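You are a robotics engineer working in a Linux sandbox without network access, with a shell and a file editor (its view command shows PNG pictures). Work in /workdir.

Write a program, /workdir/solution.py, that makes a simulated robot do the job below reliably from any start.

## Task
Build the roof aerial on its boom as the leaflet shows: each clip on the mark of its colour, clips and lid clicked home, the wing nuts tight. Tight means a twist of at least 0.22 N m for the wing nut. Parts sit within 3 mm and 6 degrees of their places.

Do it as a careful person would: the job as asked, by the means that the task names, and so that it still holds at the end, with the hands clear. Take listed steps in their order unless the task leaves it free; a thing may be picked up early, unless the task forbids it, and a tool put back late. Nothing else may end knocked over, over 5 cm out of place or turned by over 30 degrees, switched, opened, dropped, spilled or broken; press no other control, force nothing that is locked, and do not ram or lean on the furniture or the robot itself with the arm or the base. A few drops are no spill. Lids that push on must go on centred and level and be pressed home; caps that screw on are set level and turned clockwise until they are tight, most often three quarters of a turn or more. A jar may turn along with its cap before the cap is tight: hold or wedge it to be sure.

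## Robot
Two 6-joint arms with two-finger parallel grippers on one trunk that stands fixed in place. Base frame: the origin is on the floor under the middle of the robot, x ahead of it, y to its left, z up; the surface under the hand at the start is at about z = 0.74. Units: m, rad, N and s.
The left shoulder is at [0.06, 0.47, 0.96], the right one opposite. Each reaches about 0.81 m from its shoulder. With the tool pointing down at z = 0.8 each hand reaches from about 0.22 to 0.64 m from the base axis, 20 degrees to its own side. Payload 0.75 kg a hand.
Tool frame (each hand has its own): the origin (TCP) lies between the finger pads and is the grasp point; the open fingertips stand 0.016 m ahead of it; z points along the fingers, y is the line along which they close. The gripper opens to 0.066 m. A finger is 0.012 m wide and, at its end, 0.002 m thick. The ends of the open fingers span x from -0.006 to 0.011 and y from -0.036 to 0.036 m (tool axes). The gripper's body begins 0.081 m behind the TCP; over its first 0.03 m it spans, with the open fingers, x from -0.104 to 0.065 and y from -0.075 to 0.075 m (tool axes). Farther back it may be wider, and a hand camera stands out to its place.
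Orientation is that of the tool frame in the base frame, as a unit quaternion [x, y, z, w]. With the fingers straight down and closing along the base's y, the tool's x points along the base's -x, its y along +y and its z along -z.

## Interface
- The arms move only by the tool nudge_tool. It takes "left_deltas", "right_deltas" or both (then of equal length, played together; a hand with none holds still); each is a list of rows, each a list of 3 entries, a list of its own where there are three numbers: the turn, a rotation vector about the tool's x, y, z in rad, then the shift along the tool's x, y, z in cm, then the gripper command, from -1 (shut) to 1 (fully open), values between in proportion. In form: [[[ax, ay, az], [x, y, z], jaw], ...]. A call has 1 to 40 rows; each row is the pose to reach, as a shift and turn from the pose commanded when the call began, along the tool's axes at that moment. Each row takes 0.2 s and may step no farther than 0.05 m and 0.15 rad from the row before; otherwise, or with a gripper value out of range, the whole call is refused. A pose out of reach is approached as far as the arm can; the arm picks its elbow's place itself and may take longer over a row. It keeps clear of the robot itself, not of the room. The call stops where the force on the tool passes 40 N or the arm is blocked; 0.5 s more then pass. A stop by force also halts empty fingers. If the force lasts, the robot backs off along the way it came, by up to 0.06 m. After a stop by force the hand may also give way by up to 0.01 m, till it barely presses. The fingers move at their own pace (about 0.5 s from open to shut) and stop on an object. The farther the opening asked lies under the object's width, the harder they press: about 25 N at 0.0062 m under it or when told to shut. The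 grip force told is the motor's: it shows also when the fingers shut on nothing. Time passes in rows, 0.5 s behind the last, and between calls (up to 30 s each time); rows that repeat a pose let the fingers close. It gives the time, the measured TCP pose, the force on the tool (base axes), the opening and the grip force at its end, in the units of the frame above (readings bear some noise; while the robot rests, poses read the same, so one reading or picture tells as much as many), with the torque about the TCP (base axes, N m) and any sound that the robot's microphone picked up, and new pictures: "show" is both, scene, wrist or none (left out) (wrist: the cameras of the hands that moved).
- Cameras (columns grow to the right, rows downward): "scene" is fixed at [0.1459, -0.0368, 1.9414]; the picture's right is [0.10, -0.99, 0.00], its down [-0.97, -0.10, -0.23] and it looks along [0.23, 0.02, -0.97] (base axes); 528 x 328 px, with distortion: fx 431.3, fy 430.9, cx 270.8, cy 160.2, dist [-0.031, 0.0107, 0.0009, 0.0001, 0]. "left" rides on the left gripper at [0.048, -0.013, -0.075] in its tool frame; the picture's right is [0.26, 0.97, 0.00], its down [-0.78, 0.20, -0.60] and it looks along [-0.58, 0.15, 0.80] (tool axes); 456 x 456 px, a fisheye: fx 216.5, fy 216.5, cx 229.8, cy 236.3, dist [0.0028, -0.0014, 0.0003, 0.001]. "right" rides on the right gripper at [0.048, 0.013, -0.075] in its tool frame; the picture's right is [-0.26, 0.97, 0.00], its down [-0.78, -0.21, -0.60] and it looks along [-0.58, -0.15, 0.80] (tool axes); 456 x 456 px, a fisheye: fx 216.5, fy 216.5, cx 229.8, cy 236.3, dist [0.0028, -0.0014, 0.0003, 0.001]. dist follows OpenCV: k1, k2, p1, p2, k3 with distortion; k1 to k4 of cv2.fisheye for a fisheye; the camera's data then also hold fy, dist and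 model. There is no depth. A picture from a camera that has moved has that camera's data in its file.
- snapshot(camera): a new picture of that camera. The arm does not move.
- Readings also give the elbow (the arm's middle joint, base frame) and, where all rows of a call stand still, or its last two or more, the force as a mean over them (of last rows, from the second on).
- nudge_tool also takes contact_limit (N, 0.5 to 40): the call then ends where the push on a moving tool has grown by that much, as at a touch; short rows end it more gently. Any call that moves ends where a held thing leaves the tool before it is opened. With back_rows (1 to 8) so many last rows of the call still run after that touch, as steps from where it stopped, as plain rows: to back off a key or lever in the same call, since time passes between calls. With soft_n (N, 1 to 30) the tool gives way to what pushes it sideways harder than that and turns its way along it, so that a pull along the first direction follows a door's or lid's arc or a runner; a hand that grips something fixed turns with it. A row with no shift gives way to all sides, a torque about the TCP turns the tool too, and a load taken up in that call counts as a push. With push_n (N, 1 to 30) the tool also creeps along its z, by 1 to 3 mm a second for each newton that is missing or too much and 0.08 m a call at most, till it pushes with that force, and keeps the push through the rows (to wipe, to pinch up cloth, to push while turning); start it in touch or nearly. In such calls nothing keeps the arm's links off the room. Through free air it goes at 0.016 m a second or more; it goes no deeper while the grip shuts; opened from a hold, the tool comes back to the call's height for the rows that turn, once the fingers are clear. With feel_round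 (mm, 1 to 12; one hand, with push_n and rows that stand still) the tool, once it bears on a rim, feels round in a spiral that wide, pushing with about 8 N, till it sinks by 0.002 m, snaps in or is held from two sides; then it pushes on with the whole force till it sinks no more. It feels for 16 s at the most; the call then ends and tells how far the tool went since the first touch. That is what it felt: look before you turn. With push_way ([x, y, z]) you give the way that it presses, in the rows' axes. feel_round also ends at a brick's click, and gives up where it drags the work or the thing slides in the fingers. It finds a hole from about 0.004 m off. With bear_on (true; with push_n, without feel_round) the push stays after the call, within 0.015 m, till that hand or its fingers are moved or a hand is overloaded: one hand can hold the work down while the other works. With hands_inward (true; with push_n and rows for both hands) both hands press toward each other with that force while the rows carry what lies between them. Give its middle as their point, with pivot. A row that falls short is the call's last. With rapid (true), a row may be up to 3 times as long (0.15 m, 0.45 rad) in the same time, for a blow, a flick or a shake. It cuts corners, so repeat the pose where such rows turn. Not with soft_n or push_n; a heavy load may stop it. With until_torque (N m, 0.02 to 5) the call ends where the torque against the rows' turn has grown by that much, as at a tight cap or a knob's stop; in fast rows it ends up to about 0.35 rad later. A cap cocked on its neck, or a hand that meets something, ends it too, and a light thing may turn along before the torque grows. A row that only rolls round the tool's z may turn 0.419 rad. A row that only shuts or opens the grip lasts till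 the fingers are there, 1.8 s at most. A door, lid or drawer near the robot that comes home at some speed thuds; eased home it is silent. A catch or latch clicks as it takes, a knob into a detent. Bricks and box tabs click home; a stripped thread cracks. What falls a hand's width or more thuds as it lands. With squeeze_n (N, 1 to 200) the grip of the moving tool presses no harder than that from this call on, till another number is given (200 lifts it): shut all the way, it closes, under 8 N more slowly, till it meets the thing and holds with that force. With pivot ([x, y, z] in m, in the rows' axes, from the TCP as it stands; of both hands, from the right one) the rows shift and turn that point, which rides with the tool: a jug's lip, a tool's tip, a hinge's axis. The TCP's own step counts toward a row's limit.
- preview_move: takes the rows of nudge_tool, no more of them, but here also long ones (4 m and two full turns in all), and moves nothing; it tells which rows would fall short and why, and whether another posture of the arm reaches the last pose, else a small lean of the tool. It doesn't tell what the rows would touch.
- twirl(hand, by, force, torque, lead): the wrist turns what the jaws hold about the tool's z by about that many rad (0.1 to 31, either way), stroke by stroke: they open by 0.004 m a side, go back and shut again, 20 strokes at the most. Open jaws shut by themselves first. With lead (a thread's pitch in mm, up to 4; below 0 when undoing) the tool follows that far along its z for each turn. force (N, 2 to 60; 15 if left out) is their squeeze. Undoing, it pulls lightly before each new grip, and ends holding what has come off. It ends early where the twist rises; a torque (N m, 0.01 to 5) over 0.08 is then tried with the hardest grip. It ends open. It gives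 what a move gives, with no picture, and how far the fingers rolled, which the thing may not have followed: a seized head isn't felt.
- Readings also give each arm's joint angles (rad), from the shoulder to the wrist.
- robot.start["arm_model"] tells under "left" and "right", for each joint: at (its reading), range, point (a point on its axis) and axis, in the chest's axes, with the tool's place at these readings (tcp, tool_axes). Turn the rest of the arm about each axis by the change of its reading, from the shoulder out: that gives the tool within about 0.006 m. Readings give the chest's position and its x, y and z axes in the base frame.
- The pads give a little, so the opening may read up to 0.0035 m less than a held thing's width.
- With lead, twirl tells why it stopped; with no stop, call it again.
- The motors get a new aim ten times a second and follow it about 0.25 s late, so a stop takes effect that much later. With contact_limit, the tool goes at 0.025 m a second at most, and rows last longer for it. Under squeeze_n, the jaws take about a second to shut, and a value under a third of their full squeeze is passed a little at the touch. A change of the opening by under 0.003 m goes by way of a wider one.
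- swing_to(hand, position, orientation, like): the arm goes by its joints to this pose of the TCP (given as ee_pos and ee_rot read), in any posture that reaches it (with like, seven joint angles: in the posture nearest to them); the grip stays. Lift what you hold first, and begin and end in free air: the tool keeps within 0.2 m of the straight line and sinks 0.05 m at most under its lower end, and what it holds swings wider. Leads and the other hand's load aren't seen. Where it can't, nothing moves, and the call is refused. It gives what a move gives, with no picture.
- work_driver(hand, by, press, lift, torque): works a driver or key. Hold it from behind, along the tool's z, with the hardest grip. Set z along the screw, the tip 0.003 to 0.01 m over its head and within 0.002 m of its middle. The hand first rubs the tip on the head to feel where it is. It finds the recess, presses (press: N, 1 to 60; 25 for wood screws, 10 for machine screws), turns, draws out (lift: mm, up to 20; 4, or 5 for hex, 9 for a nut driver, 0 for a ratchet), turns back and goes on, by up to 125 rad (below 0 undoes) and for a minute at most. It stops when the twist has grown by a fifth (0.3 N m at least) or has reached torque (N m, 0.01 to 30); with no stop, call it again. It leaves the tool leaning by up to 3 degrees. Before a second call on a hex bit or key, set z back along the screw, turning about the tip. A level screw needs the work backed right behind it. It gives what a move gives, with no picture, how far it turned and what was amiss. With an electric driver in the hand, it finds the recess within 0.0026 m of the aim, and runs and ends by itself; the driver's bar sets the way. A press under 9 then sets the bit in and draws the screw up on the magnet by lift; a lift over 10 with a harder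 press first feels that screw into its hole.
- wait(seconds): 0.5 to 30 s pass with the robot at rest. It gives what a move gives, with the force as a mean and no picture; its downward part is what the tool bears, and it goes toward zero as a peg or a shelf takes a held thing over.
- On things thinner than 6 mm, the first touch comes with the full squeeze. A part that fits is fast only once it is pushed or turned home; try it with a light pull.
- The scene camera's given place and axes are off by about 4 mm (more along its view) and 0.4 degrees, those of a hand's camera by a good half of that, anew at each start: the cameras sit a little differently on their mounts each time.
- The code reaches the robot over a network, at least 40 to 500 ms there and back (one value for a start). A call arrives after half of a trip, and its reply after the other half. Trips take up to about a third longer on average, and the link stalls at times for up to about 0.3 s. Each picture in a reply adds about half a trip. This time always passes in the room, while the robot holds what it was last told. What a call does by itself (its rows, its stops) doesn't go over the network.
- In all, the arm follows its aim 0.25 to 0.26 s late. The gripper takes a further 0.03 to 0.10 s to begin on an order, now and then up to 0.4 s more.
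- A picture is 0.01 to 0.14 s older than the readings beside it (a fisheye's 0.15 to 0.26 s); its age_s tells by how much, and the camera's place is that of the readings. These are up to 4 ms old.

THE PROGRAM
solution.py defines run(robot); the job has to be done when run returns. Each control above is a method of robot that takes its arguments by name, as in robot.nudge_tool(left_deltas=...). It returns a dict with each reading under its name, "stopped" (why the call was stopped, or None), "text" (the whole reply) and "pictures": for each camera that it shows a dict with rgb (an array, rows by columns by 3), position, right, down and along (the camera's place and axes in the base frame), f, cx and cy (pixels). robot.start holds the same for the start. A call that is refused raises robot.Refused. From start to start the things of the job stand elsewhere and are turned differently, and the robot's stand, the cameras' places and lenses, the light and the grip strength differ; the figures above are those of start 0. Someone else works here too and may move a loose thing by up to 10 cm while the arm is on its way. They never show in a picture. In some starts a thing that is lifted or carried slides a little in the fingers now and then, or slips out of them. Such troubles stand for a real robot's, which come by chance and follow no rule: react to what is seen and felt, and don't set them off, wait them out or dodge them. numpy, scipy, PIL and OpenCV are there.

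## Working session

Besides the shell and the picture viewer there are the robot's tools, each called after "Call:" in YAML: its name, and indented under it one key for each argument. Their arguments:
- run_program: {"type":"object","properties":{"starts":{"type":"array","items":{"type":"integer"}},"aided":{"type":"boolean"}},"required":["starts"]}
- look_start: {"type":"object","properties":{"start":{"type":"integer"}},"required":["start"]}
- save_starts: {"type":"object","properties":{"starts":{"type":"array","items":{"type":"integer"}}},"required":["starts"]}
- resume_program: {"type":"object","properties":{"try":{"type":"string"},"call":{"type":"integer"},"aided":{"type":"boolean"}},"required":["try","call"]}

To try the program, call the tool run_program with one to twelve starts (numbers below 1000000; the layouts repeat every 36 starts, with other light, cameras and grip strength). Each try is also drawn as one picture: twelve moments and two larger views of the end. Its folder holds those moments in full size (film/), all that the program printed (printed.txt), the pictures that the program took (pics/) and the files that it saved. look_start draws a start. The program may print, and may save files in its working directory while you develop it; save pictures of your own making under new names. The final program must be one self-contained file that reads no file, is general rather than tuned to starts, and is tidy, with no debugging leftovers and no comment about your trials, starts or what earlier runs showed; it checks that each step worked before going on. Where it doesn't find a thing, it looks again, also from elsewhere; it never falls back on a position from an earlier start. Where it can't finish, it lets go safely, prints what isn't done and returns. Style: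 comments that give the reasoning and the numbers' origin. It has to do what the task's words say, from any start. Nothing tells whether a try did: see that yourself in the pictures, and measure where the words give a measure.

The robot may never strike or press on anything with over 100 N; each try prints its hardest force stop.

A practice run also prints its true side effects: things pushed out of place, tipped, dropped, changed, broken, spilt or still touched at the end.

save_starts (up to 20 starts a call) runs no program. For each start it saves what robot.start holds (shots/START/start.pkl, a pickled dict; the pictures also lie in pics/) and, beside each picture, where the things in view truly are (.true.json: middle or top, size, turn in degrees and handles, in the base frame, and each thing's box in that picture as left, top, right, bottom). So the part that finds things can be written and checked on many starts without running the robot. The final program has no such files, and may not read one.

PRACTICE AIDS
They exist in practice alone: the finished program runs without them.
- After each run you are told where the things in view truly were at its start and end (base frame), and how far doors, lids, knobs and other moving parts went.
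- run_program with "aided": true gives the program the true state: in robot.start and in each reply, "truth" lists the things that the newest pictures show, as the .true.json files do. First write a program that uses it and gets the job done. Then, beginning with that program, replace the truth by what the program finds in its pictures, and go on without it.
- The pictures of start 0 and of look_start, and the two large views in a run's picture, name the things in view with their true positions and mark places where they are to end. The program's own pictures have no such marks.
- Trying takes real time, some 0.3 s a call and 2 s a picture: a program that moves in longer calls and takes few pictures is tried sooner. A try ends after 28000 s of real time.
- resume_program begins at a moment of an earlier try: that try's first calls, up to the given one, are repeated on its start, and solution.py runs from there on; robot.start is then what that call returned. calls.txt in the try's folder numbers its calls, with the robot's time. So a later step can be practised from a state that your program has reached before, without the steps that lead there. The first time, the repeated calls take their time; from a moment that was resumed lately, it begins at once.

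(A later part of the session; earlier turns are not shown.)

```bash
cd /workdir && wc -l src/*.py && cat src/10_geometry.py src/40_arm.py
```

```text
  335 src/10_geometry.py
  253 src/20_pictures.py
  122 src/30_belief.py
  165 src/40_arm.py
  224 src/50_room.py
  132 src/55_parts.py
  215 src/60_plan.py
  382 src/70_job.py
 1828 total
"""Builds the roof aerial on its boom, in the order of the leaflet.

The arms' own readings are some degrees off, while the pegs and studs allow about a
millimetre. So everything is measured by the hand cameras: a solid model of each part
is fitted to the edges in the pictures, and one Kalman filter keeps the parts' poses
together with the errors of the arms. A part that cannot be taken to its seat with
one grip is set down on a bare patch of the table and taken anew, by either hand.

Poses are 4 x 4 matrices. Lengths are in metres, except in the drawings of the parts.
"""
import collections
import contextlib
import functools
import itertools

import cv2
import numpy as np
from scipy.spatial.transform import Rotation

MM = 0.001
DEGREE = np.pi / 180
TABLE = 0.74


# ---------------------------------------------------------------- poses

inv = np.linalg.inv
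norm = np.linalg.norm


def pose(shift=(0, 0, 0), turn=(0, 0, 0)):
    matrix = np.eye(4)
    matrix[:3, :3] = cv2.Rodrigues(np.array(turn, float))[0]
    matrix[:3, 3] = shift
    return matrix


def about_z(angle):
    return pose(turn=(0, 0, angle))


def raised(matrix, height):
    return pose((0, 0, height)) @ matrix


def apply(matrix, points):
    return points @ matrix[:3, :3].T + matrix[:3, 3]


def apart(first, second):
    return norm(first[:2, 3] - second[:2, 3])


def nudged(matrix, step):
    """The pose moved by a step (shift, then rotation vector) in its own axes."""
    return matrix @ pose(step[:3], step[3:])


def step_between(first, second):
    matrix = inv(first) @ second
    return np.r_[matrix[:3, 3], Rotation.from_matrix(matrix[:3, :3]).as_rotvec()]


def adjoint(matrix):
    """Converts a small step in the pose's own axes into one in the outer frame."""
    axes, origin = matrix[:3, :3], matrix[:3, 3]
    return np.block([[axes, np.cross(origin, axes.T).T], [np.zeros((3, 3)), axes]])


def doubt(millimetres, degrees):
    """Standard deviations of a pose, along and about its own axes."""
    return np.r_[np.ones(3) * millimetres * MM, np.ones(3) * degrees * DEGREE]


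FINGERS_DOWN = pose(turn=(0, np.pi, 0))


# ---------------------------------------------------------------- solids

def loft(first, second, paint):
    """A convex solid between two outlines with equally many corners, given in mm."""
    return np.array(first, float) * MM, np.array(second, float) * MM, paint


def prism(outline, axis, low, high, paint):
    outline = np.array(outline, float)
    return loft(np.insert(outline, axis, low, 1), np.insert(outline, axis, high, 1), paint)


def rectangle(x0, x1, y0, y1, z):
    return [(x0, y0, z), (x1, y0, z), (x1, y1, z), (x0, y1, z)]


def box(x0, x1, y0, y1, z0, z1, paint):
    return loft(rectangle(x0, x1, y0, y1, z0), rectangle(x0, x1, y0, y1, z1), paint)


def rod(start, end, radius, paint):
    along = np.subtract(end, start) / norm(np.subtract(end, start))
    across = np.cross(along, (0, 1, 0) if abs(along[2]) > 0.9 else (0, 0, 1))
    angles = np.arange(16)[:, None] * np.pi / 8
    ring = radius * (np.cos(angles) * across + np.sin(angles) * np.cross(along, across))
    return loft(start + ring, end + ring, paint)


def hole(y, z, radius):
    return rod((0, y, z - 0.1), (0, y, z + 0.02), radius, 'hole')


class Shape:
    """Convex solids, kept as planes (to cast rays) and as edges (to fit pictures)."""

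    def __init__(self, solids):
        self.solids = solids
        normals, offsets, starts, ends, faces, firsts = [], [], [], [], [], [0]
        for low, high, _ in solids:
            count, i = len(low), np.arange(len(low))
            low_next, high_next = np.roll(low, -1, 0), np.roll(high, -1, 0)
            normal = np.vstack([np.cross(low_next - high, high_next - low),
                                np.cross(low[1] - low[0], low[2] - low[0]),
                                np.cross(high[1] - high[0], high[2] - high[0])])
            on_face = np.vstack([(low + high + low_next + high_next) / 4, low[0], high[0]])
            outward = np.sign(((on_face - (low + high).mean(0) / 2) * normal).sum(1))
            normal *= (outward / norm(normal, axis=1))[:, None]
            normals.append(normal)
            offsets.append((normal * on_face).sum(1))
            starts += [low, low, high]
            ends += [high, low_next, high_next]
            faces += [firsts[-1] + np.c_[i, other]
                      for other in ((i - 1) % count, i * 0 + count, i * 0 + count + 1)]
            firsts.append(firsts[-1] + count + 2)
        self.normals, self.offsets = np.vstack(normals), np.concatenate(offsets)
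        self.starts, self.ends, self.faces = np.vstack(starts), np.vstack(ends), np.vstack(faces)
        self.firsts = firsts[:-1]
        self.owners = np.repeat(np.arange(len(solids)), np.diff(firsts))
        self.paints = np.array([solid[2] for solid in solids])
        self.low, self.high = self.starts.min(0), self.starts.max(0)

    def cast(self, origin, rays):
        """The rays that come near: their numbers, and the range, paint and normal they hit."""
        with np.errstate(all='ignore'):
            near, far = np.sort([(self.low - origin) / rays, (self.high - origin) / rays], axis=0)
            chosen = np.flatnonzero(np.maximum(near.max(1), 0) < far.min(1))
            slope = rays[chosen] @ self.normals.T
            ranges = (self.offsets - self.normals @ origin) / slope
        entries = np.where(slope < 0, ranges, -np.inf)
        enter = np.maximum.reduceat(entries, self.firsts, 1)
        leave = np.minimum.reduceat(np.where(slope >= 0, ranges, np.inf), self.firsts, 1)
        enter = np.where((enter < leave) & (enter > 0), enter, np.inf)
        solid = enter.argmin(1)
        face = np.where(self.owners == solid[:, None], entries, -np.inf).argmax(1)
        return chosen, enter.min(1), self.paints[solid], self.normals[face]

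    def edges(self, eye):
        """Points, 0.5 mm apart, on the edges facing the eye; their steps; which are creases."""
        facing = (self.normals @ eye > self.offsets)[self.faces]
        creased = self.normals[self.faces].prod(1).sum(1) < 0.9
        span = self.ends - self.starts
        shown = (facing.sum(1) == 1) | facing.all(1) & creased
        counts = np.round(norm(span, axis=1) / (0.5 * MM)).astype(int) * shown
        edge = np.repeat(np.arange(len(span)), counts)
        along = np.arange(len(edge)) - (np.cumsum(counts) - counts)[edge] + 0.5
        steps = span[edge] / counts[edge, None]
        return self.starts[edge] + steps * along[:, None], steps, creased[edge]


# ---------------------------------------------------------------- the kit
# Drawings in mm, measured in close pictures. Each part is drawn the way it sits on the
# boom: x across the boom, y along it toward the studs, z up from the part's foot. The
# polished rods are drawn as thin as they look, for their flanks mirror the table.

COLOURS = ('red', 'orange', 'yellow', 'green', 'blue', 'purple', 'white')
MARKS = {'black': 60, **{colour: -44 * i for i, colour in enumerate(COLOURS)}}
STUD_TOPS = {264: 75, 180: 75, 122: 66}
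SIDES = (1, -1)


def boom_solids():
    solids = [box(-9, 9, -280, 280, 30, 48, 'alloy')]
    solids += [box(-9, 9, s * 280, s * 282, 30, 48, 'black') for s in SIDES]
    solids += [rod((0, y, 47), (0, y, top), 2.8, 'steel') for y, top in STUD_TOPS.items()]
    for colour, y in MARKS.items():
        solids += [box(s * 3.5, s * 9.1, y - 6, y + 6, 40, 48.1, colour) for s in SIDES]
        solids.append(hole(y, 48, 2))
    return solids


def cradle_solids():
    posts = ((-292, -276), (-161, -147), (88, 102), (262, 292))
    return [box(-22, 22, -292, 292, 0, 10, 'wood')] + [
        box(-18, 18, y0, y1, 10, 42, 'wood') for y0, y1 in posts]


def legs(half_length, paint):
    return [box(s * 9.3, s * 14.4, -half_length, half_length, 0, 12, paint) for s in SIDES]


def director_solids(colour):
    reach = 92 - 4 * COLOURS.index(colour)
    return legs(8, colour) + [box(-14.4, 14.4, -8, 8, 12, 27, colour),
                              rod((-reach, 0, 20.5), (reach, 0, 20.5), 3.3, 'chrome')]


def dipole_solids():
    solids = legs(15, 'black') + [box(-25, 25, -20, 20, 12, 24.5, 'black'),
                                  box(-16, 16, -11, 11, 24, 25.6, 'board')]
    for s in SIDES:
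        bend = [(s * (104.5 + 14 * np.sin(a)), s * 14 * np.cos(a), 18.5)
                for a in np.linspace(0, np.pi, 6)]
        course = [(-s * 104.5, s * 14, 18.5)] + bend
        solids += [rod(a, b, 2.2, 'chrome') for a, b in itertools.pairwise(course)]
        solids += [box(s * 21.4, s * 25, -20, 20, 24, 36, 'black'),
                   box(-25, 25, s * 16.4, s * 20, 24, 36, 'black')]
    return solids


def lid_solids():
    return [box(-25, 25, -20, 20, 6.3, 14.6, 'grey'), box(-21, 21, -16, 16, 0, 6.3, 'grey'),
            rod((0, 0, 14), (0, 0, 25), 4.5, 'chrome')]


def saddle_solids():
    solids = [box(-16, 16, -6, 6, 0, 5.7, 'black')]
    for s in SIDES:
        half = [(s * y, z) for y, z in ((6, 0), (55, 0), (55, 16), (20, 16), (6, 5.7))]
        solids += [prism(half, 0, -16, 16, 'black'), hole(s * 42, 16, 3.2)]
    return solids


def strap_solids():
    solids = [box(-13, 13, -9.1, 9.1, 12, 15, 'brass')]
    for s in SIDES:
        slope = [(s * y, z) for y, z in ((9.1, 15), (20.3, 3), (19.3, 0), (8.1, 12))]
        solids += [prism(slope, 0, -13, 13, 'brass'), hole(s * 42, 3, 3.2),
                   box(-13, 13, s * 19.3, s * 55, 0, 3, 'brass')]
    return solids


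def reflector_solids():
    return legs(13, 'black') + [box(-14.4, 14.4, -13, 13, 12, 18, 'black'),
                                box(-150, 150, -13, 13, 18, 21, 'alloy'), hole(0, 21, 3.3)]


def nut_solids():
    wing = ((5.9, 2.1), (16.5, 10.5), (16.6, 19.1), (14.1, 21.8), (9, 20.3), (5.9, 11.4))
    return [rod((0, 0, 0), (0, 0, 10), 7.6, 'steel'), hole(0, 10, 3)] + [
        prism([(s * y, z) for y, z in wing], 0, -2, 2, 'steel') for s in SIDES]


def finger_solids(opening, sections, paint):
    """Both fingers in the tool frame; a section's y counts outward from the pad."""
    solids = []
    for s in SIDES:
        pad = opening / MM / 2
        outlines = [rectangle(x0, x1, s * (pad + y0), s * (pad + y1), z)
                    for x0, x1, y0, y1, z in sections]
        solids += [loft(a, b, paint) for a, b in itertools.pairwise(outlines)]
    return solids


# The tapered ends as the camera sees them, and a slightly larger cover of the whole finger.
FINGER_ENDS = ((-1.8, 8.2, 0, 2, 15.7), (-21.6, 19.2, 5.5, 26.1, -40))
FINGER_COVER = ((-2.6, 9, -0.6, 2.8, 16.5), (-23, 20.5, 3.5, 27, -40), (-23, 33, 4, 34, -50),
                (-23, 33, 4, 34, -81))


# ---------------------------------------------------------------- arm geometry
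# From robot.start["arm_model"]: waist, shoulder and elbow, then a wrist whose three axes
# meet. The left arm counts its rolls the other way round.

HANDS = {'left': -1, 'right': 1}
UPPER_ARM, FOREARM, HAND_LENGTH = (0.06, 0, 0.30), 0.30, 0.1995
ELBOW_STRAIGHT = np.arctan2(UPPER_ARM[0], UPPER_ARM[2])


def shoulder(hand):
    return np.array([0.06, -0.47 * HANDS[hand], 0.96])


def joint_axes(hand):
    roll, pitch = (0, 0, HANDS[hand]), (0, 1, 0)
    return np.array([roll, pitch, pitch, roll, pitch, roll])


def joint_frames(hand, angles):
    """The frame of each joint; the last one is the tool's."""
    still = (0, 0, 0)
    links = (shoulder(hand), still, UPPER_ARM, (0, 0, FOREARM), still, (0, 0, HAND_LENGTH))
    steps = map(pose, links, joint_axes(hand) * angles[:, None])
    return list(itertools.accumulate(steps, np.matmul))


def tool_pose(hand, angles):
    return joint_frames(hand, angles)[-1]


def joint_twists(hand, angles):
    """Columns: the step that a turn of each joint gives the tool, in the base frame."""
    return np.transpose([adjoint(frame)[:, 3:] @ axis for frame, axis
                         in zip(joint_frames(hand, angles), joint_axes(hand))])


def joint_angles(hand, poses):
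    """Elbow-up angles for one tool pose or an array of them; NaN beyond the reach."""
    side, upper = HANDS[hand], norm(UPPER_ARM)
    wrist = poses[..., :3, 3] - HAND_LENGTH * poses[..., :3, 2] - shoulder(hand)
    x, y, z = np.moveaxis(wrist, -1, 0)
    cosine = (x * x + y * y + z * z - upper ** 2 - FOREARM ** 2) / (2 * upper * FOREARM)
    bend = np.arccos(np.where(abs(cosine) < 1, cosine, np.nan))
    waist = np.arctan2(y, x)
    lean = (np.arctan2(np.hypot(x, y), z)
            - np.arctan2(FOREARM * np.sin(bend), upper + FOREARM * np.cos(bend)))

    def mix(angle, first, second):
        cos, sin = np.cos(angle)[..., None], np.sin(angle)[..., None]
        return cos * first + sin * second, cos * second - sin * first

    # The rows of the tool's orientation as seen from the forearm.
    outward, row_y = mix(waist, poses[..., 0, :3], poses[..., 1, :3])
    row_z, row_x = mix(lean + bend, poses[..., 2, :3], outward)
    return np.stack([side * waist, lean - ELBOW_STRAIGHT, bend + ELBOW_STRAIGHT,
                     side * np.arctan2(row_y[..., 2], row_x[..., 2]),
                     np.arccos(np.clip(row_z[..., 2], -1, 1)),
                     side * np.arctan2(row_z[..., 1], -row_z[..., 0])], -1)


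def joint_loads(angles):
    """The arm's own weight on each joint, as about 1 with the arm stretched out."""
    slope = angles[1] + angles[2]
    hand = np.sin(slope + angles[4])
    elbow = np.sin(slope) + 0.2 * hand
    return np.array([0, (1.8 * np.sin(angles[1] + ELBOW_STRAIGHT) + elbow) / 2.3, elbow,
                     0, hand, 0])


# ---------------------------------------------------------------- moving an arm

class Setback(Exception):
    """A step did not go as meant; the part is to be looked for and tried anew."""


WIDE_OPEN = 0.066
# For each joint, measured by small moves and pushes: by how much it misses a step as it
# breaks loose (rad), and how stiff it is (N m a rad).
SCATTER = np.array([1.5, 3.5, 3.5, 3, 3, 3]) / 1000
STIFFNESS = np.array([300, 340, 300, 80, 85, 20])


class Arm:
    """Moves one arm by its joints, making up for their sag and friction."""

    def __init__(self, robot, name, belief):
        self.robot, self.name = robot, name
        self.take_readings(robot.start)
        self.hand = TrueHand(belief, name, self.angles)
        self.ways = np.zeros(6)
        self.asked_opening = WIDE_OPEN
        self.held = self.grip = None
        self.clicked = False
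        self.wood_hues = []
        picture = robot.start['pictures'][name]
        axes = np.transpose([picture['right'], picture['down'], picture['along']])
        told = pose(picture['position'], Rotation.from_matrix(axes).as_rotvec())
        self.camera = Frame(belief)
        self.camera.put(self.hand, inv(tool_pose(name, self.angles)) @ told, doubt((2, 2, 4), 0.3))

    def take_readings(self, reply):
        # The third of the seven angles belongs to no joint.
        self.angles = np.delete(reply[self.name + '_joint angles'], 2)
        self.opening = reply[self.name + '_grip_width']
        self.force = np.array(reply[self.name + '_contact_force'])
        self.torque = np.array(reply[self.name + '_torque'])

    def aim(self, angles, ways):
        """The pose to command so that joints coming these ways stop at these angles.

        Measured by moving to and fro: each joint stops short by its friction, and the
        shoulder and the elbow also sag under their load (rad).
        """
        load = joint_loads(angles)[1]
        friction = np.array([0.0017, 0.004 + 0.016 * load, 0.0047, 0.0015, 0.0022, 0.0018])
        sag = np.array([0, 0.025 * load, 0.005, 0, 0, 0])
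        return tool_pose(self.name, angles - sag + friction * ways)

    def course(self, waypoints, pace):
        """Commanded poses through joint waypoints, the first being the present one."""
        here = self.angles
        aims = [self.aim(here, self.ways)]
        for goal in waypoints:
            # Under half a step of the encoders a joint is as near as it can be told.
            moving = abs(goal - here) > 0.0008
            goal = np.where(moving, goal, here)
            self.ways = np.where(moving, np.sign(goal - here), self.ways)
            fine = [self.aim(angles, self.ways) for angles in np.linspace(here, goal, 9)]
            steps = np.array([step_between(a, b) for a, b in itertools.pairwise(fine)])
            rows = 8 * max(norm(steps[:, :3], axis=1).max() / pace,
                           norm(steps[:, 3:], axis=1).max() / 0.135)
            if norm(step_between(aims[-1], fine[0])) > 0.002:
                aims.append(fine[0])
            aims += [self.aim(angles, self.ways)
                     for angles in np.linspace(here, goal, int(rows) + 2)[1:]]
            here = goal
        return aims

    def play(self, aims, **options):
        """Sends commanded poses as rows, 40 to a call, and gives why they stopped if they did."""
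        jaw = 2 * self.asked_opening / WIDE_OPEN - 1
        for first in range(0, len(aims) - 1, 40):
            steps = [step_between(aims[first], aim) for aim in aims[first + 1:first + 41]]
            rows = [[step[3:].tolist(), (step[:3] * 100).tolist(), jaw] for step in steps]
            try:
                reply = self.robot.nudge_tool(**{self.name + '_deltas': rows}, **options)
            except self.robot.Refused as reason:
                raise Setback(reason) from None
            self.take_readings(reply)
            self.hand.read(self.angles)
            self.clicked |= any(word in str(reply.get('heard')) for word in ('snap', 'click'))
            if reply['stopped']:
                self.ways = np.zeros(6)
                return reply['stopped']
        return None

    def follow(self, waypoints, pace=0.04):
        if np.isnan(waypoints).any():
            raise Setback('out of reach')
        aims = self.course(waypoints, pace)
        stopped = self.play(aims + aims[-1:])
        if self.shut_on_nothing:
            raise Setback('it slipped out of the fingers')
        if stopped:
            raise Setback(stopped)

    def line(self, start, target):
        """Joint waypoints, 15 mm apart at most, along a straight line of the true hand."""
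        step = step_between(start, target)
        shares = np.linspace(0, 1, int(norm(step[:3]) / 0.015) + 2)[1:]
        return [self.hand.angles_for(nudged(start, share * step)) for share in shares]

    def slide(self, target, pace=0.01):
        self.follow(self.line(self.hand.pose, target), pace)

    def levers(self):
        """Columns: how each joint shifts and turns the hand, in the base's axes."""
        return adjoint(pose(-self.hand.pose[:3, 3])) @ joint_twists(self.name, self.angles)

    def settle(self, target, within=doubt((0.9, 0.9, 2), 1.2)):
        """Goes straight to a pose in free air and corrects what the joints fell short by."""
        self.slide(target)
        for _ in range(8):
            miss = adjoint(pose(-target[:3, 3]) @ target) @ step_between(self.hand.pose, target)
            if norm(miss / within) < 1:
                break
            # Every joint that moves adds its scatter, so only those move that are worth it.
            choices = []
            for chosen in itertools.product((0, 1), repeat=6):
                levers = self.levers() * chosen / within[:, None]
                turns = np.linalg.lstsq(levers, miss / within, rcond=None)[0]
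                left = np.hypot(norm(levers @ turns - miss / within), norm(levers * SCATTER))
                choices.append((left, turns))
            self.follow([self.angles + min(choices[1:], key=lambda choice: choice[0])[1]])

    def bear_down(self, force):
        """Asks the joints, which yield like springs, for a further push straight down."""
        asked = self.angles - force * self.levers()[2] / STIFFNESS
        aims = [self.aim(angles, self.ways) for angles in (self.angles, asked, asked)]
        if stopped := self.play(aims):
            raise Setback(stopped)

    def lower(self, farthest):
        """Goes straight down till the hand trails its command by 5 mm, a push of some 4 N."""
        height = self.hand.pose[2, 3]
        for asked in np.arange(4 * MM, farthest, 4 * MM):
            self.slide(raised(self.hand.pose, -4 * MM))
            if self.hand.pose[2, 3] - (height - asked) > 5 * MM:
                break

    def roll(self, angle, pace, **options):
        """Turns the last joint alone, clockwise from above, and gives why it stopped if it did."""
        turns = np.linspace(0, angle, int(abs(angle) / pace) + 2)
        self.ways[5] = np.sign(angle) * HANDS[self.name]
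        return self.play([about_z(turn) for turn in turns], **options)

    @property
    def rolled(self):
        return self.angles[5] * HANDS[self.name]

    def set_opening(self, opening):
        self.asked_opening = float(np.clip(opening, 0, WIDE_OPEN))
        # A stop halts the fingers too, so the order is then given once more.
        if self.play([np.eye(4)] * 5):
            self.play([np.eye(4)] * 5)

    @property
    def shut_on_nothing(self):
        return self.opening < 1 * MM

    def view(self):
        return View(self, self.robot.snapshot(camera=self.name)['pictures'][self.name])
```

```bash
cd /workdir && cat src/70_job.py
```

```text
# ---------------------------------------------------------------- the job

class DeadEnd(Exception):
    """The job cannot be finished."""


# How far the boom shifts in its cradle when a part goes on, and each kind of part on its seat.
BOOM_PLAY = doubt((0.5, 0.3, 0), (0, 0, 0.1))
SEAT_PLAY = {'click': doubt(0.1, 0.2), None: doubt((0.4, 0.4, 0.1), 0.4),
             'thread': doubt(0.2, (0.5, 0.5, 25))}
# Where to try a part, round its seat as seen (mm): the pictures are good to about 1 mm.
AIMS = ((0, 0), (0, 0), (0.7, -0.7), (-0.7, 0.7), (-0.7, -0.7), (0.7, 0.7), (0, -1.5), (0, 1.5))
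# A nut rests on its stud this far over its seat, six turns of the thread.
THREAD = 6 * MM
# The task's 0.22 N m, the wrist's friction of up to 0.11 N m, and 0.2 N m to spare.
TIGHT = 0.53


def play_between_pads(grip):
    """Between the pads a part can slide, and swivel about the line of their closing."""
    closing = abs(grip.pose[:3, 1])
    return doubt(0.6 - 0.55 * closing, 0.2 + closing) * (1 if grip.firm else 1.5)


def parking(arm):
    return pose((0.3, -0.44 * HANDS[arm.name], 1.0)) @ FINGERS_DOWN


def lookouts(arm):
    """Poses from which a hand's camera covers its half of the table, in two rows."""
    side = -HANDS[arm.name]
    # The right hand keeps inside its shoulder, for a wall may stand just beyond.
    lanes = [side * y for y in (0.6, 0.44, 0.28, 0.12) if side * y > -0.5]
    near = [pose((0.36, y, 0.96)) for y in lanes] + [pose((0.45, lanes[-1], 0.96))]
    far = [pose((0.53, y, 0.96), (0, 0, y - shoulder(arm.name)[1])) @ pose(turn=(0, -0.35, 0))
           for y in lanes[::-1]]
    return [place @ FINGERS_DOWN for place in near + far]


class Job:
    """One hand works at a time, while the other is parked."""

    def __init__(self, robot):
        belief = Belief()
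        self.arms = [Arm(robot, name, belief) for name in HANDS]
        self.steps = leaflet_steps(belief)
        self.room = Room(belief, sum(self.steps, []))

    # ------------------------------------------------------------ getting about, looking

    def travel(self, target, opening=None):
        """Goes round what is in the way, with the narrower of the old and the new opening."""
        arm = self.arm
        if opening and opening < arm.asked_opening:
            arm.set_opening(opening)
        arm.follow(Terrain(self.room, [arm.held]).route(arm, target))
        if opening and opening > arm.asked_opening:
            arm.set_opening(opening)

    def use(self, arm):
        if arm is not self.arm:
            self.travel(parking(self.arm))
            self.arm = arm

    def view_from(self, arm, place):
        # If the arm is stopped short, a picture from there serves as well.
        with contextlib.suppress(Setback):
            self.use(arm)
            self.travel(place, WIDE_OPEN)
        return self.arm.view()

    def views_round(self, place):
        """Close pictures of a place on the table from three sides."""
        terrain, spot = Terrain(self.room), np.r_[place[:2, 3], TABLE]
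        arm = min(self.arms, key=lambda arm: norm(spot - shoulder(arm.name)))
        x, y, _ = spot - shoulder(arm.name)
        for turn in (-1.6, 0, 1.6):
            for back, slant in itertools.product((0.09, 0.13, 0.18), np.arange(0, 1, 0.15)):
                post = (pose(spot, (0, 0, np.arctan2(y, x))) @ pose(turn=(0, -slant, 0))
                        @ about_z(turn) @ FINGERS_DOWN @ pose((0, 0, -back)))
                if (np.isfinite(strain(arm.hand.rough_angles(post)))
                        and not terrain.hits_hand(post[None], WIDE_OPEN, 16 * MM)):
                    view = self.view_from(arm, post)
                    self.room.observe(view, [self.room.boom])
                    yield view
                    break

    def survey(self):
        room, views = self.room, []
        for arm in self.arms:
            arm.follow([arm.hand.angles_for(parking(arm))])
        for shift in (0, -0.03):
            for arm in self.arms:
                views += [self.view_from(arm, pose((shift, -shift, 0)) @ place)
                          for place in lookouts(arm)]
                room.observe_fingers(arm, views)
            if room.find_boom(views):
                break
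        else:
            raise DeadEnd('the boom is not to be seen')
        # The large parts go first, as bits of them look like the small ones.
        for part in sorted(room.parts, key=lambda part: -norm(part.shape.high)):
            guesses = room.likely_places(part, views, [UPRIGHT], 4)
            any(room.find(part, views, [guess]) for guess in guesses)
        room.chart(views)

    def seek(self, part):
        """Looks for a part near where it last was, then everywhere, and closely at each hint."""
        room, last = self.room, part.pose
        for reach in (0.27, np.inf):
            views = [self.view_from(arm, place) for arm in self.arms for place in lookouts(arm)
                     if apart(place, last) < reach]
            hints = [place for _, place in room.likely_places(part, views, part.rests, 3)]
            for hint in hints + [last]:
                close = list(self.views_round(hint))
                row, column = np.maximum(cells(hint[:3, 3]), 100)
                ground = GRID[row - 100:row + 100, column - 100:column + 100]
                guesses = [guess for rest in part.rests
                           for guess in room.likely_places(part, close, [rest], 2, ground)]
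                if room.find(part, close, guesses, [PROPPED_UP]):
                    return
        raise DeadEnd(f'the {part.name} is not to be seen')

    def look(self, part, leeway):
        """Measures a part, which may have moved by about so much; gives whether it was seen."""
        room, view = self.room, self.arm.view()
        near = [other for other in room.things(but=part)[1:] if apart(other.pose, part.pose) < 0.13]
        for other in near + [part]:
            if not other.carrier:
                other.loosen(other.slipping(1.5, 2))
        room.observe(view, [room.boom] + near)
        return room.observe(view, [part], [leeway, 3 * leeway])[part].good

    def look_at_held(self):
        return self.look(self.arm.held, 3 * play_between_pads(self.arm.grip))

    def nearest_seat(self, part):
        on_boom = inv(self.room.boom.pose) @ part.pose
        return min(part.seats, key=lambda seat: norm(step_between(seat, on_boom)))

    def off_seat(self, part):
        """How far a part is from its seat: sideways, upward and in angle."""
        step = step_between(self.room.boom.pose @ self.nearest_seat(part), part.pose)
        return norm(step[:2]), step[2], norm(step[3:5] if part.fixing == 'thread' else step[3:])

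    def is_seated(self, part, proud=2.5 * MM):
        aside, above, askew = self.off_seat(part)
        return aside < 3 * MM and above < proud and askew < 6 * DEGREE

    # ------------------------------------------------------------ handling

    def grasp(self, part, take):
        self.use(take.arm)
        arm, grip, expected = take.arm, take.grip, part.pose
        self.travel(raised(part.pose @ grip.pose @ BACKED, 15 * MM), grip.width + FINGER_ROOM)
        part.found = self.look(part, part.slipping(1.5, 2))
        if not part.found:
            raise Setback('it is not where it was')
        if norm(apply(part.pose - expected, part.cloud), axis=1).max() > 6 * MM:
            raise Setback('it has moved')
        arm.settle(part.pose @ grip.pose @ BACKED, doubt((1.5, 1.5, 3), 2))
        arm.held, arm.grip = part, grip
        arm.settle(part.pose @ grip.pose)
        arm.set_opening(0)
        # The pads give by up to 3.5 mm.
        if arm.shut_on_nothing or not -4.5 * MM < arm.opening - grip.width < 3 * MM:
            raise Setback('the fingers missed it')
        self.note_held(part)

    def note_held(self, part):
        # The pads centre the part and square it up; along them it stays as it was seen.
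        hand, grip = self.arm.hand, self.arm.grip
        miss = step_between(grip.pose, inv(part.pose) @ hand.pose) * (1, 0, 1, 0, 1, 0)
        part.put(hand, inv(nudged(grip.pose, miss)), play_between_pads(grip) + FIT_FLOOR)

    def lift(self, take):
        arm = self.arm
        if len(take.way_out):
            arm.follow([arm.hand.angles_for(place @ take.grip.pose) for place in take.way_out])
        arm.slide(raised(arm.hand.pose, 0.04), 0.015)
        self.look_at_held()

    def release(self):
        arm = self.arm
        arm.set_opening(max(arm.grip.width, arm.opening) + FINGER_ROOM)
        arm.held = None
        with contextlib.suppress(Setback):
            arm.slide(arm.hand.pose @ BACKED)
            arm.slide(raised(arm.hand.pose, 15 * MM))

    def set_down(self, part, place):
        arm = self.arm
        self.travel(raised(place, 25 * MM) @ arm.grip.pose)
        self.look_at_held()
        # The hand keeps to the pose that was planned, even if the part has swivelled in it.
        landing = place @ arm.grip.pose @ part.local
        sunk = apply(place, part.cloud)[:, 2].min() - apply(landing, part.cloud)[:, 2].min()
        arm.slide(raised(place, min(sunk, 8 * MM) - 2 * MM) @ arm.grip.pose, 0.005)
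        part.lay(place)
        self.release()
        part.found = place[2, 2] > 0.99 and self.look(part, part.slipping(3, 3))

    def line_up(self, part, seat):
        """Brings the held part over a seat, until a picture shows it there."""
        for _ in range(3):
            self.arm.settle(raised(self.room.boom.pose @ seat, part.hover) @ inv(part.local))
            self.look_at_held()
            miss = step_between(self.room.boom.pose @ seat, part.pose)
            if norm(miss[:2]) < 1 * MM and norm(miss[3:]) < 2 * DEGREE:
                break

    def press(self, part):
        """Presses a clip with up to 25 N till it clicks, or starts a nut; gives if it is on."""
        arm, force = self.arm, 0
        if part.fixing == 'click' and self.off_seat(part)[1] < 8 * MM:
            while not arm.clicked and force < 20:
                arm.bear_down(5)
                force += 5
            arm.bear_down(-force)
        if part.fixing == 'thread' and self.is_seated(part, THREAD + 2 * MM):
            arm.roll(min(np.pi, 2.4 - arm.rolled), 0.3, until_torque=0.2)
        self.room.boom.loosen(BOOM_PLAY)
        if part.fixing == 'click' and arm.clicked:
            return True
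        proud = {'click': 0.3 * MM, 'thread': THREAD + 0.8 * MM, None: 2.5 * MM}[part.fixing]
        return self.look_at_held() and self.is_seated(part, proud)

    def insert(self, part, seat):
        arm = self.arm
        arm.clicked = False
        self.travel(raised(self.room.boom.pose @ seat, part.hover + 15 * MM) @ inv(part.local))
        for x, y in AIMS:
            self.look_at_held()
            slid = step_between(inv(arm.grip.pose), part.local)
            if norm(slid / (doubt(2.5, 5) if part.fixing == 'thread' else doubt(7, 15))) > 1:
                raise Setback('it has slid in the fingers')
            self.line_up(part, pose((x * MM, y * MM, 0)) @ seat)
            hovering = arm.hand.pose
            arm.lower(part.hover + 10 * MM)
            if self.press(part):
                return
            arm.slide(raised(hovering, 5 * MM))
        raise Setback('it does not go home')

    def regrip(self, nut):
        """The fingers go half a turn back round the wings, their tips 5.5 mm over the seat."""
        arm = self.arm
        arm.set_opening(0.043)
        arm.roll(-np.pi, 0.4)
        heading = np.arctan2(-arm.hand.pose[0, 1], arm.hand.pose[1, 1])
        arm.settle(raised(pose(nut.pose[:3, 3], (0, 0, heading)), (5.5 + 16) * MM) @ FINGERS_DOWN,
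                   doubt((1.3, 1.3, 2), 2))
        arm.set_opening(0)
        if arm.opening < 8 * MM:
            raise Setback('it is no longer on its stud')

    def screw(self, nut):
        """Half a turn at a time. Should the hub slip, the fingers' edges drive the wings."""
        arm = self.arm
        nut.put(self.room.boom, nut.seats[0], SEAT_PLAY['thread'])
        for stroke in range(24):
            self.regrip(nut)
            # A rising twist before the fourth of the six turns is a rub, not the seat.
            if arm.roll(np.pi, 0.3, until_torque=0.2) and stroke >= 7:
                # Once the nut bears, the twist grows by about 1 N m a radian.
                for _ in range(12):
                    if arm.torque[2] < TIGHT and arm.rolled < HIGHEST[5]:
                        arm.roll(0.1, 0.3)
                if arm.torque[2] >= TIGHT:
                    # The wrist unwinds, so as not to flick on as the fingers open.
                    arm.roll(-0.04, 0.3)
                    nut.put(arm.hand, inv(arm.grip.pose), SEAT_PLAY['thread'])
                    return
        raise DeadEnd(f'{nut.name} does not get tight')

    def note_on_boom(self, part):
        part.put(self.room.boom, self.nearest_seat(part), SEAT_PLAY[part.fixing])

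    def check_seat(self, part):
        self.room.boom.loosen(BOOM_PLAY)
        self.look(part, doubt(2, 3))
        part.fitted = self.is_seated(part)

    def fasten(self, part):
        """Lets go of a part on its seat, and checks that it stays there."""
        if part.fixing == 'thread':
            self.screw(part)
        self.note_on_boom(part)
        self.release()
        self.check_seat(part)
        # What has clicked or been drawn tight is fast, and pulling at it would lift the boom.
        part.fitted |= part.fixing == 'thread' or part.fixing == 'click' and self.arm.clicked
        if not part.fitted:
            raise Setback('it does not sit right')

    def move(self, part, take, drop):
        """Takes a part to its seat, or one stage nearer."""
        self.grasp(part, take)
        self.lift(take)
        if drop.seat is None:
            self.set_down(part, drop.place)
        else:
            self.insert(part, drop.seat)
            self.fasten(part)

    def free_hand(self):
        """Sets down what the hand carries; lets go of what it only touches."""
        arm, part = self.arm, self.arm.held
        for _ in range(2):
            if arm.held and part.carrier is arm.hand and not arm.shut_on_nothing:
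                place = Planner(self.room, self.arms, part).to_table(arm, arm.grip).place
                with contextlib.suppress(Setback):
                    if place is None:
                        arm.lower(arm.hand.pose[2, 3] - TABLE)
                        break
                    self.set_down(part, place)
        if arm.held:
            part.lay(part.pose)
            part.found = False
            self.release()

    # ------------------------------------------------------------ the order of work

    def next_move(self, due):
        """A part to move, how to take it and where to."""
        planner = functools.partial(Planner, self.room, self.arms)
        loose = [part for part in self.room.parts if not part.fitted]

        def shut_in_by(part):
            seat = self.room.boom.pose @ part.seats[0]
            return [other for other in loose if other is not part and apart(other.pose, seat) < 0.3
                    and planner(other, loose, [part]).best_take().cost
                    > planner(other, loose).best_take().cost + 0.8]

        in_the_way = []
        for part in due:
            plan = planner(part)
            take = plan.best_take(lambda *hold: plan.onward(*hold).cost)
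            hindered = shut_in_by(part) if take.arm else [part]
            if not hindered:
                return part, take, plan.onward(take.arm, take.grip)
            in_the_way += hindered
        # Each part that is due would shut another one in, or is itself hemmed in by one.
        for part in in_the_way:
            for other in sorted(loose, key=lambda other: apart(other.pose, part.pose))[:5]:
                if planner(part, [other]).best_take().arm:
                    later = planner(other, fitted=set(loose[:loose.index(other)] + due) - {other})
                    take = planner(other).best_take(lambda *hold: later.to_table(*hold).cost)
                    if take.arm:
                        return other, take, later.to_table(take.arm, take.grip)
        raise DeadEnd(f'no hand gets at the {in_the_way[0].name}')

    def build(self):
        self.survey()
        tries = collections.Counter()
        for step in self.steps:
            while due := [part for part in step if not part.fitted]:
                for part in self.room.parts:
                    if not part.found:
                        self.seek(part)
                part, take, drop = self.next_move(due)
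                tries[part] += 1
                if tries[part] > 14:
                    raise DeadEnd(f'the {part.name} was tried too often')
                try:
                    self.move(part, take, drop)
                except Setback as setback:
                    print(f'Trying the {part.name} again: {setback}.')
                    self.free_hand()


def run(robot):
    job = Job(robot)
    try:
        job.build()
    except (DeadEnd, Setback) as reason:
        job.free_hand()
        left = ', '.join(part.name for part in job.room.parts if not part.fitted)
        print(f'Stopped: {reason}. Not fitted: {left}.')
    with contextlib.suppress(Setback):
        job.travel(parking(job.arm))
```

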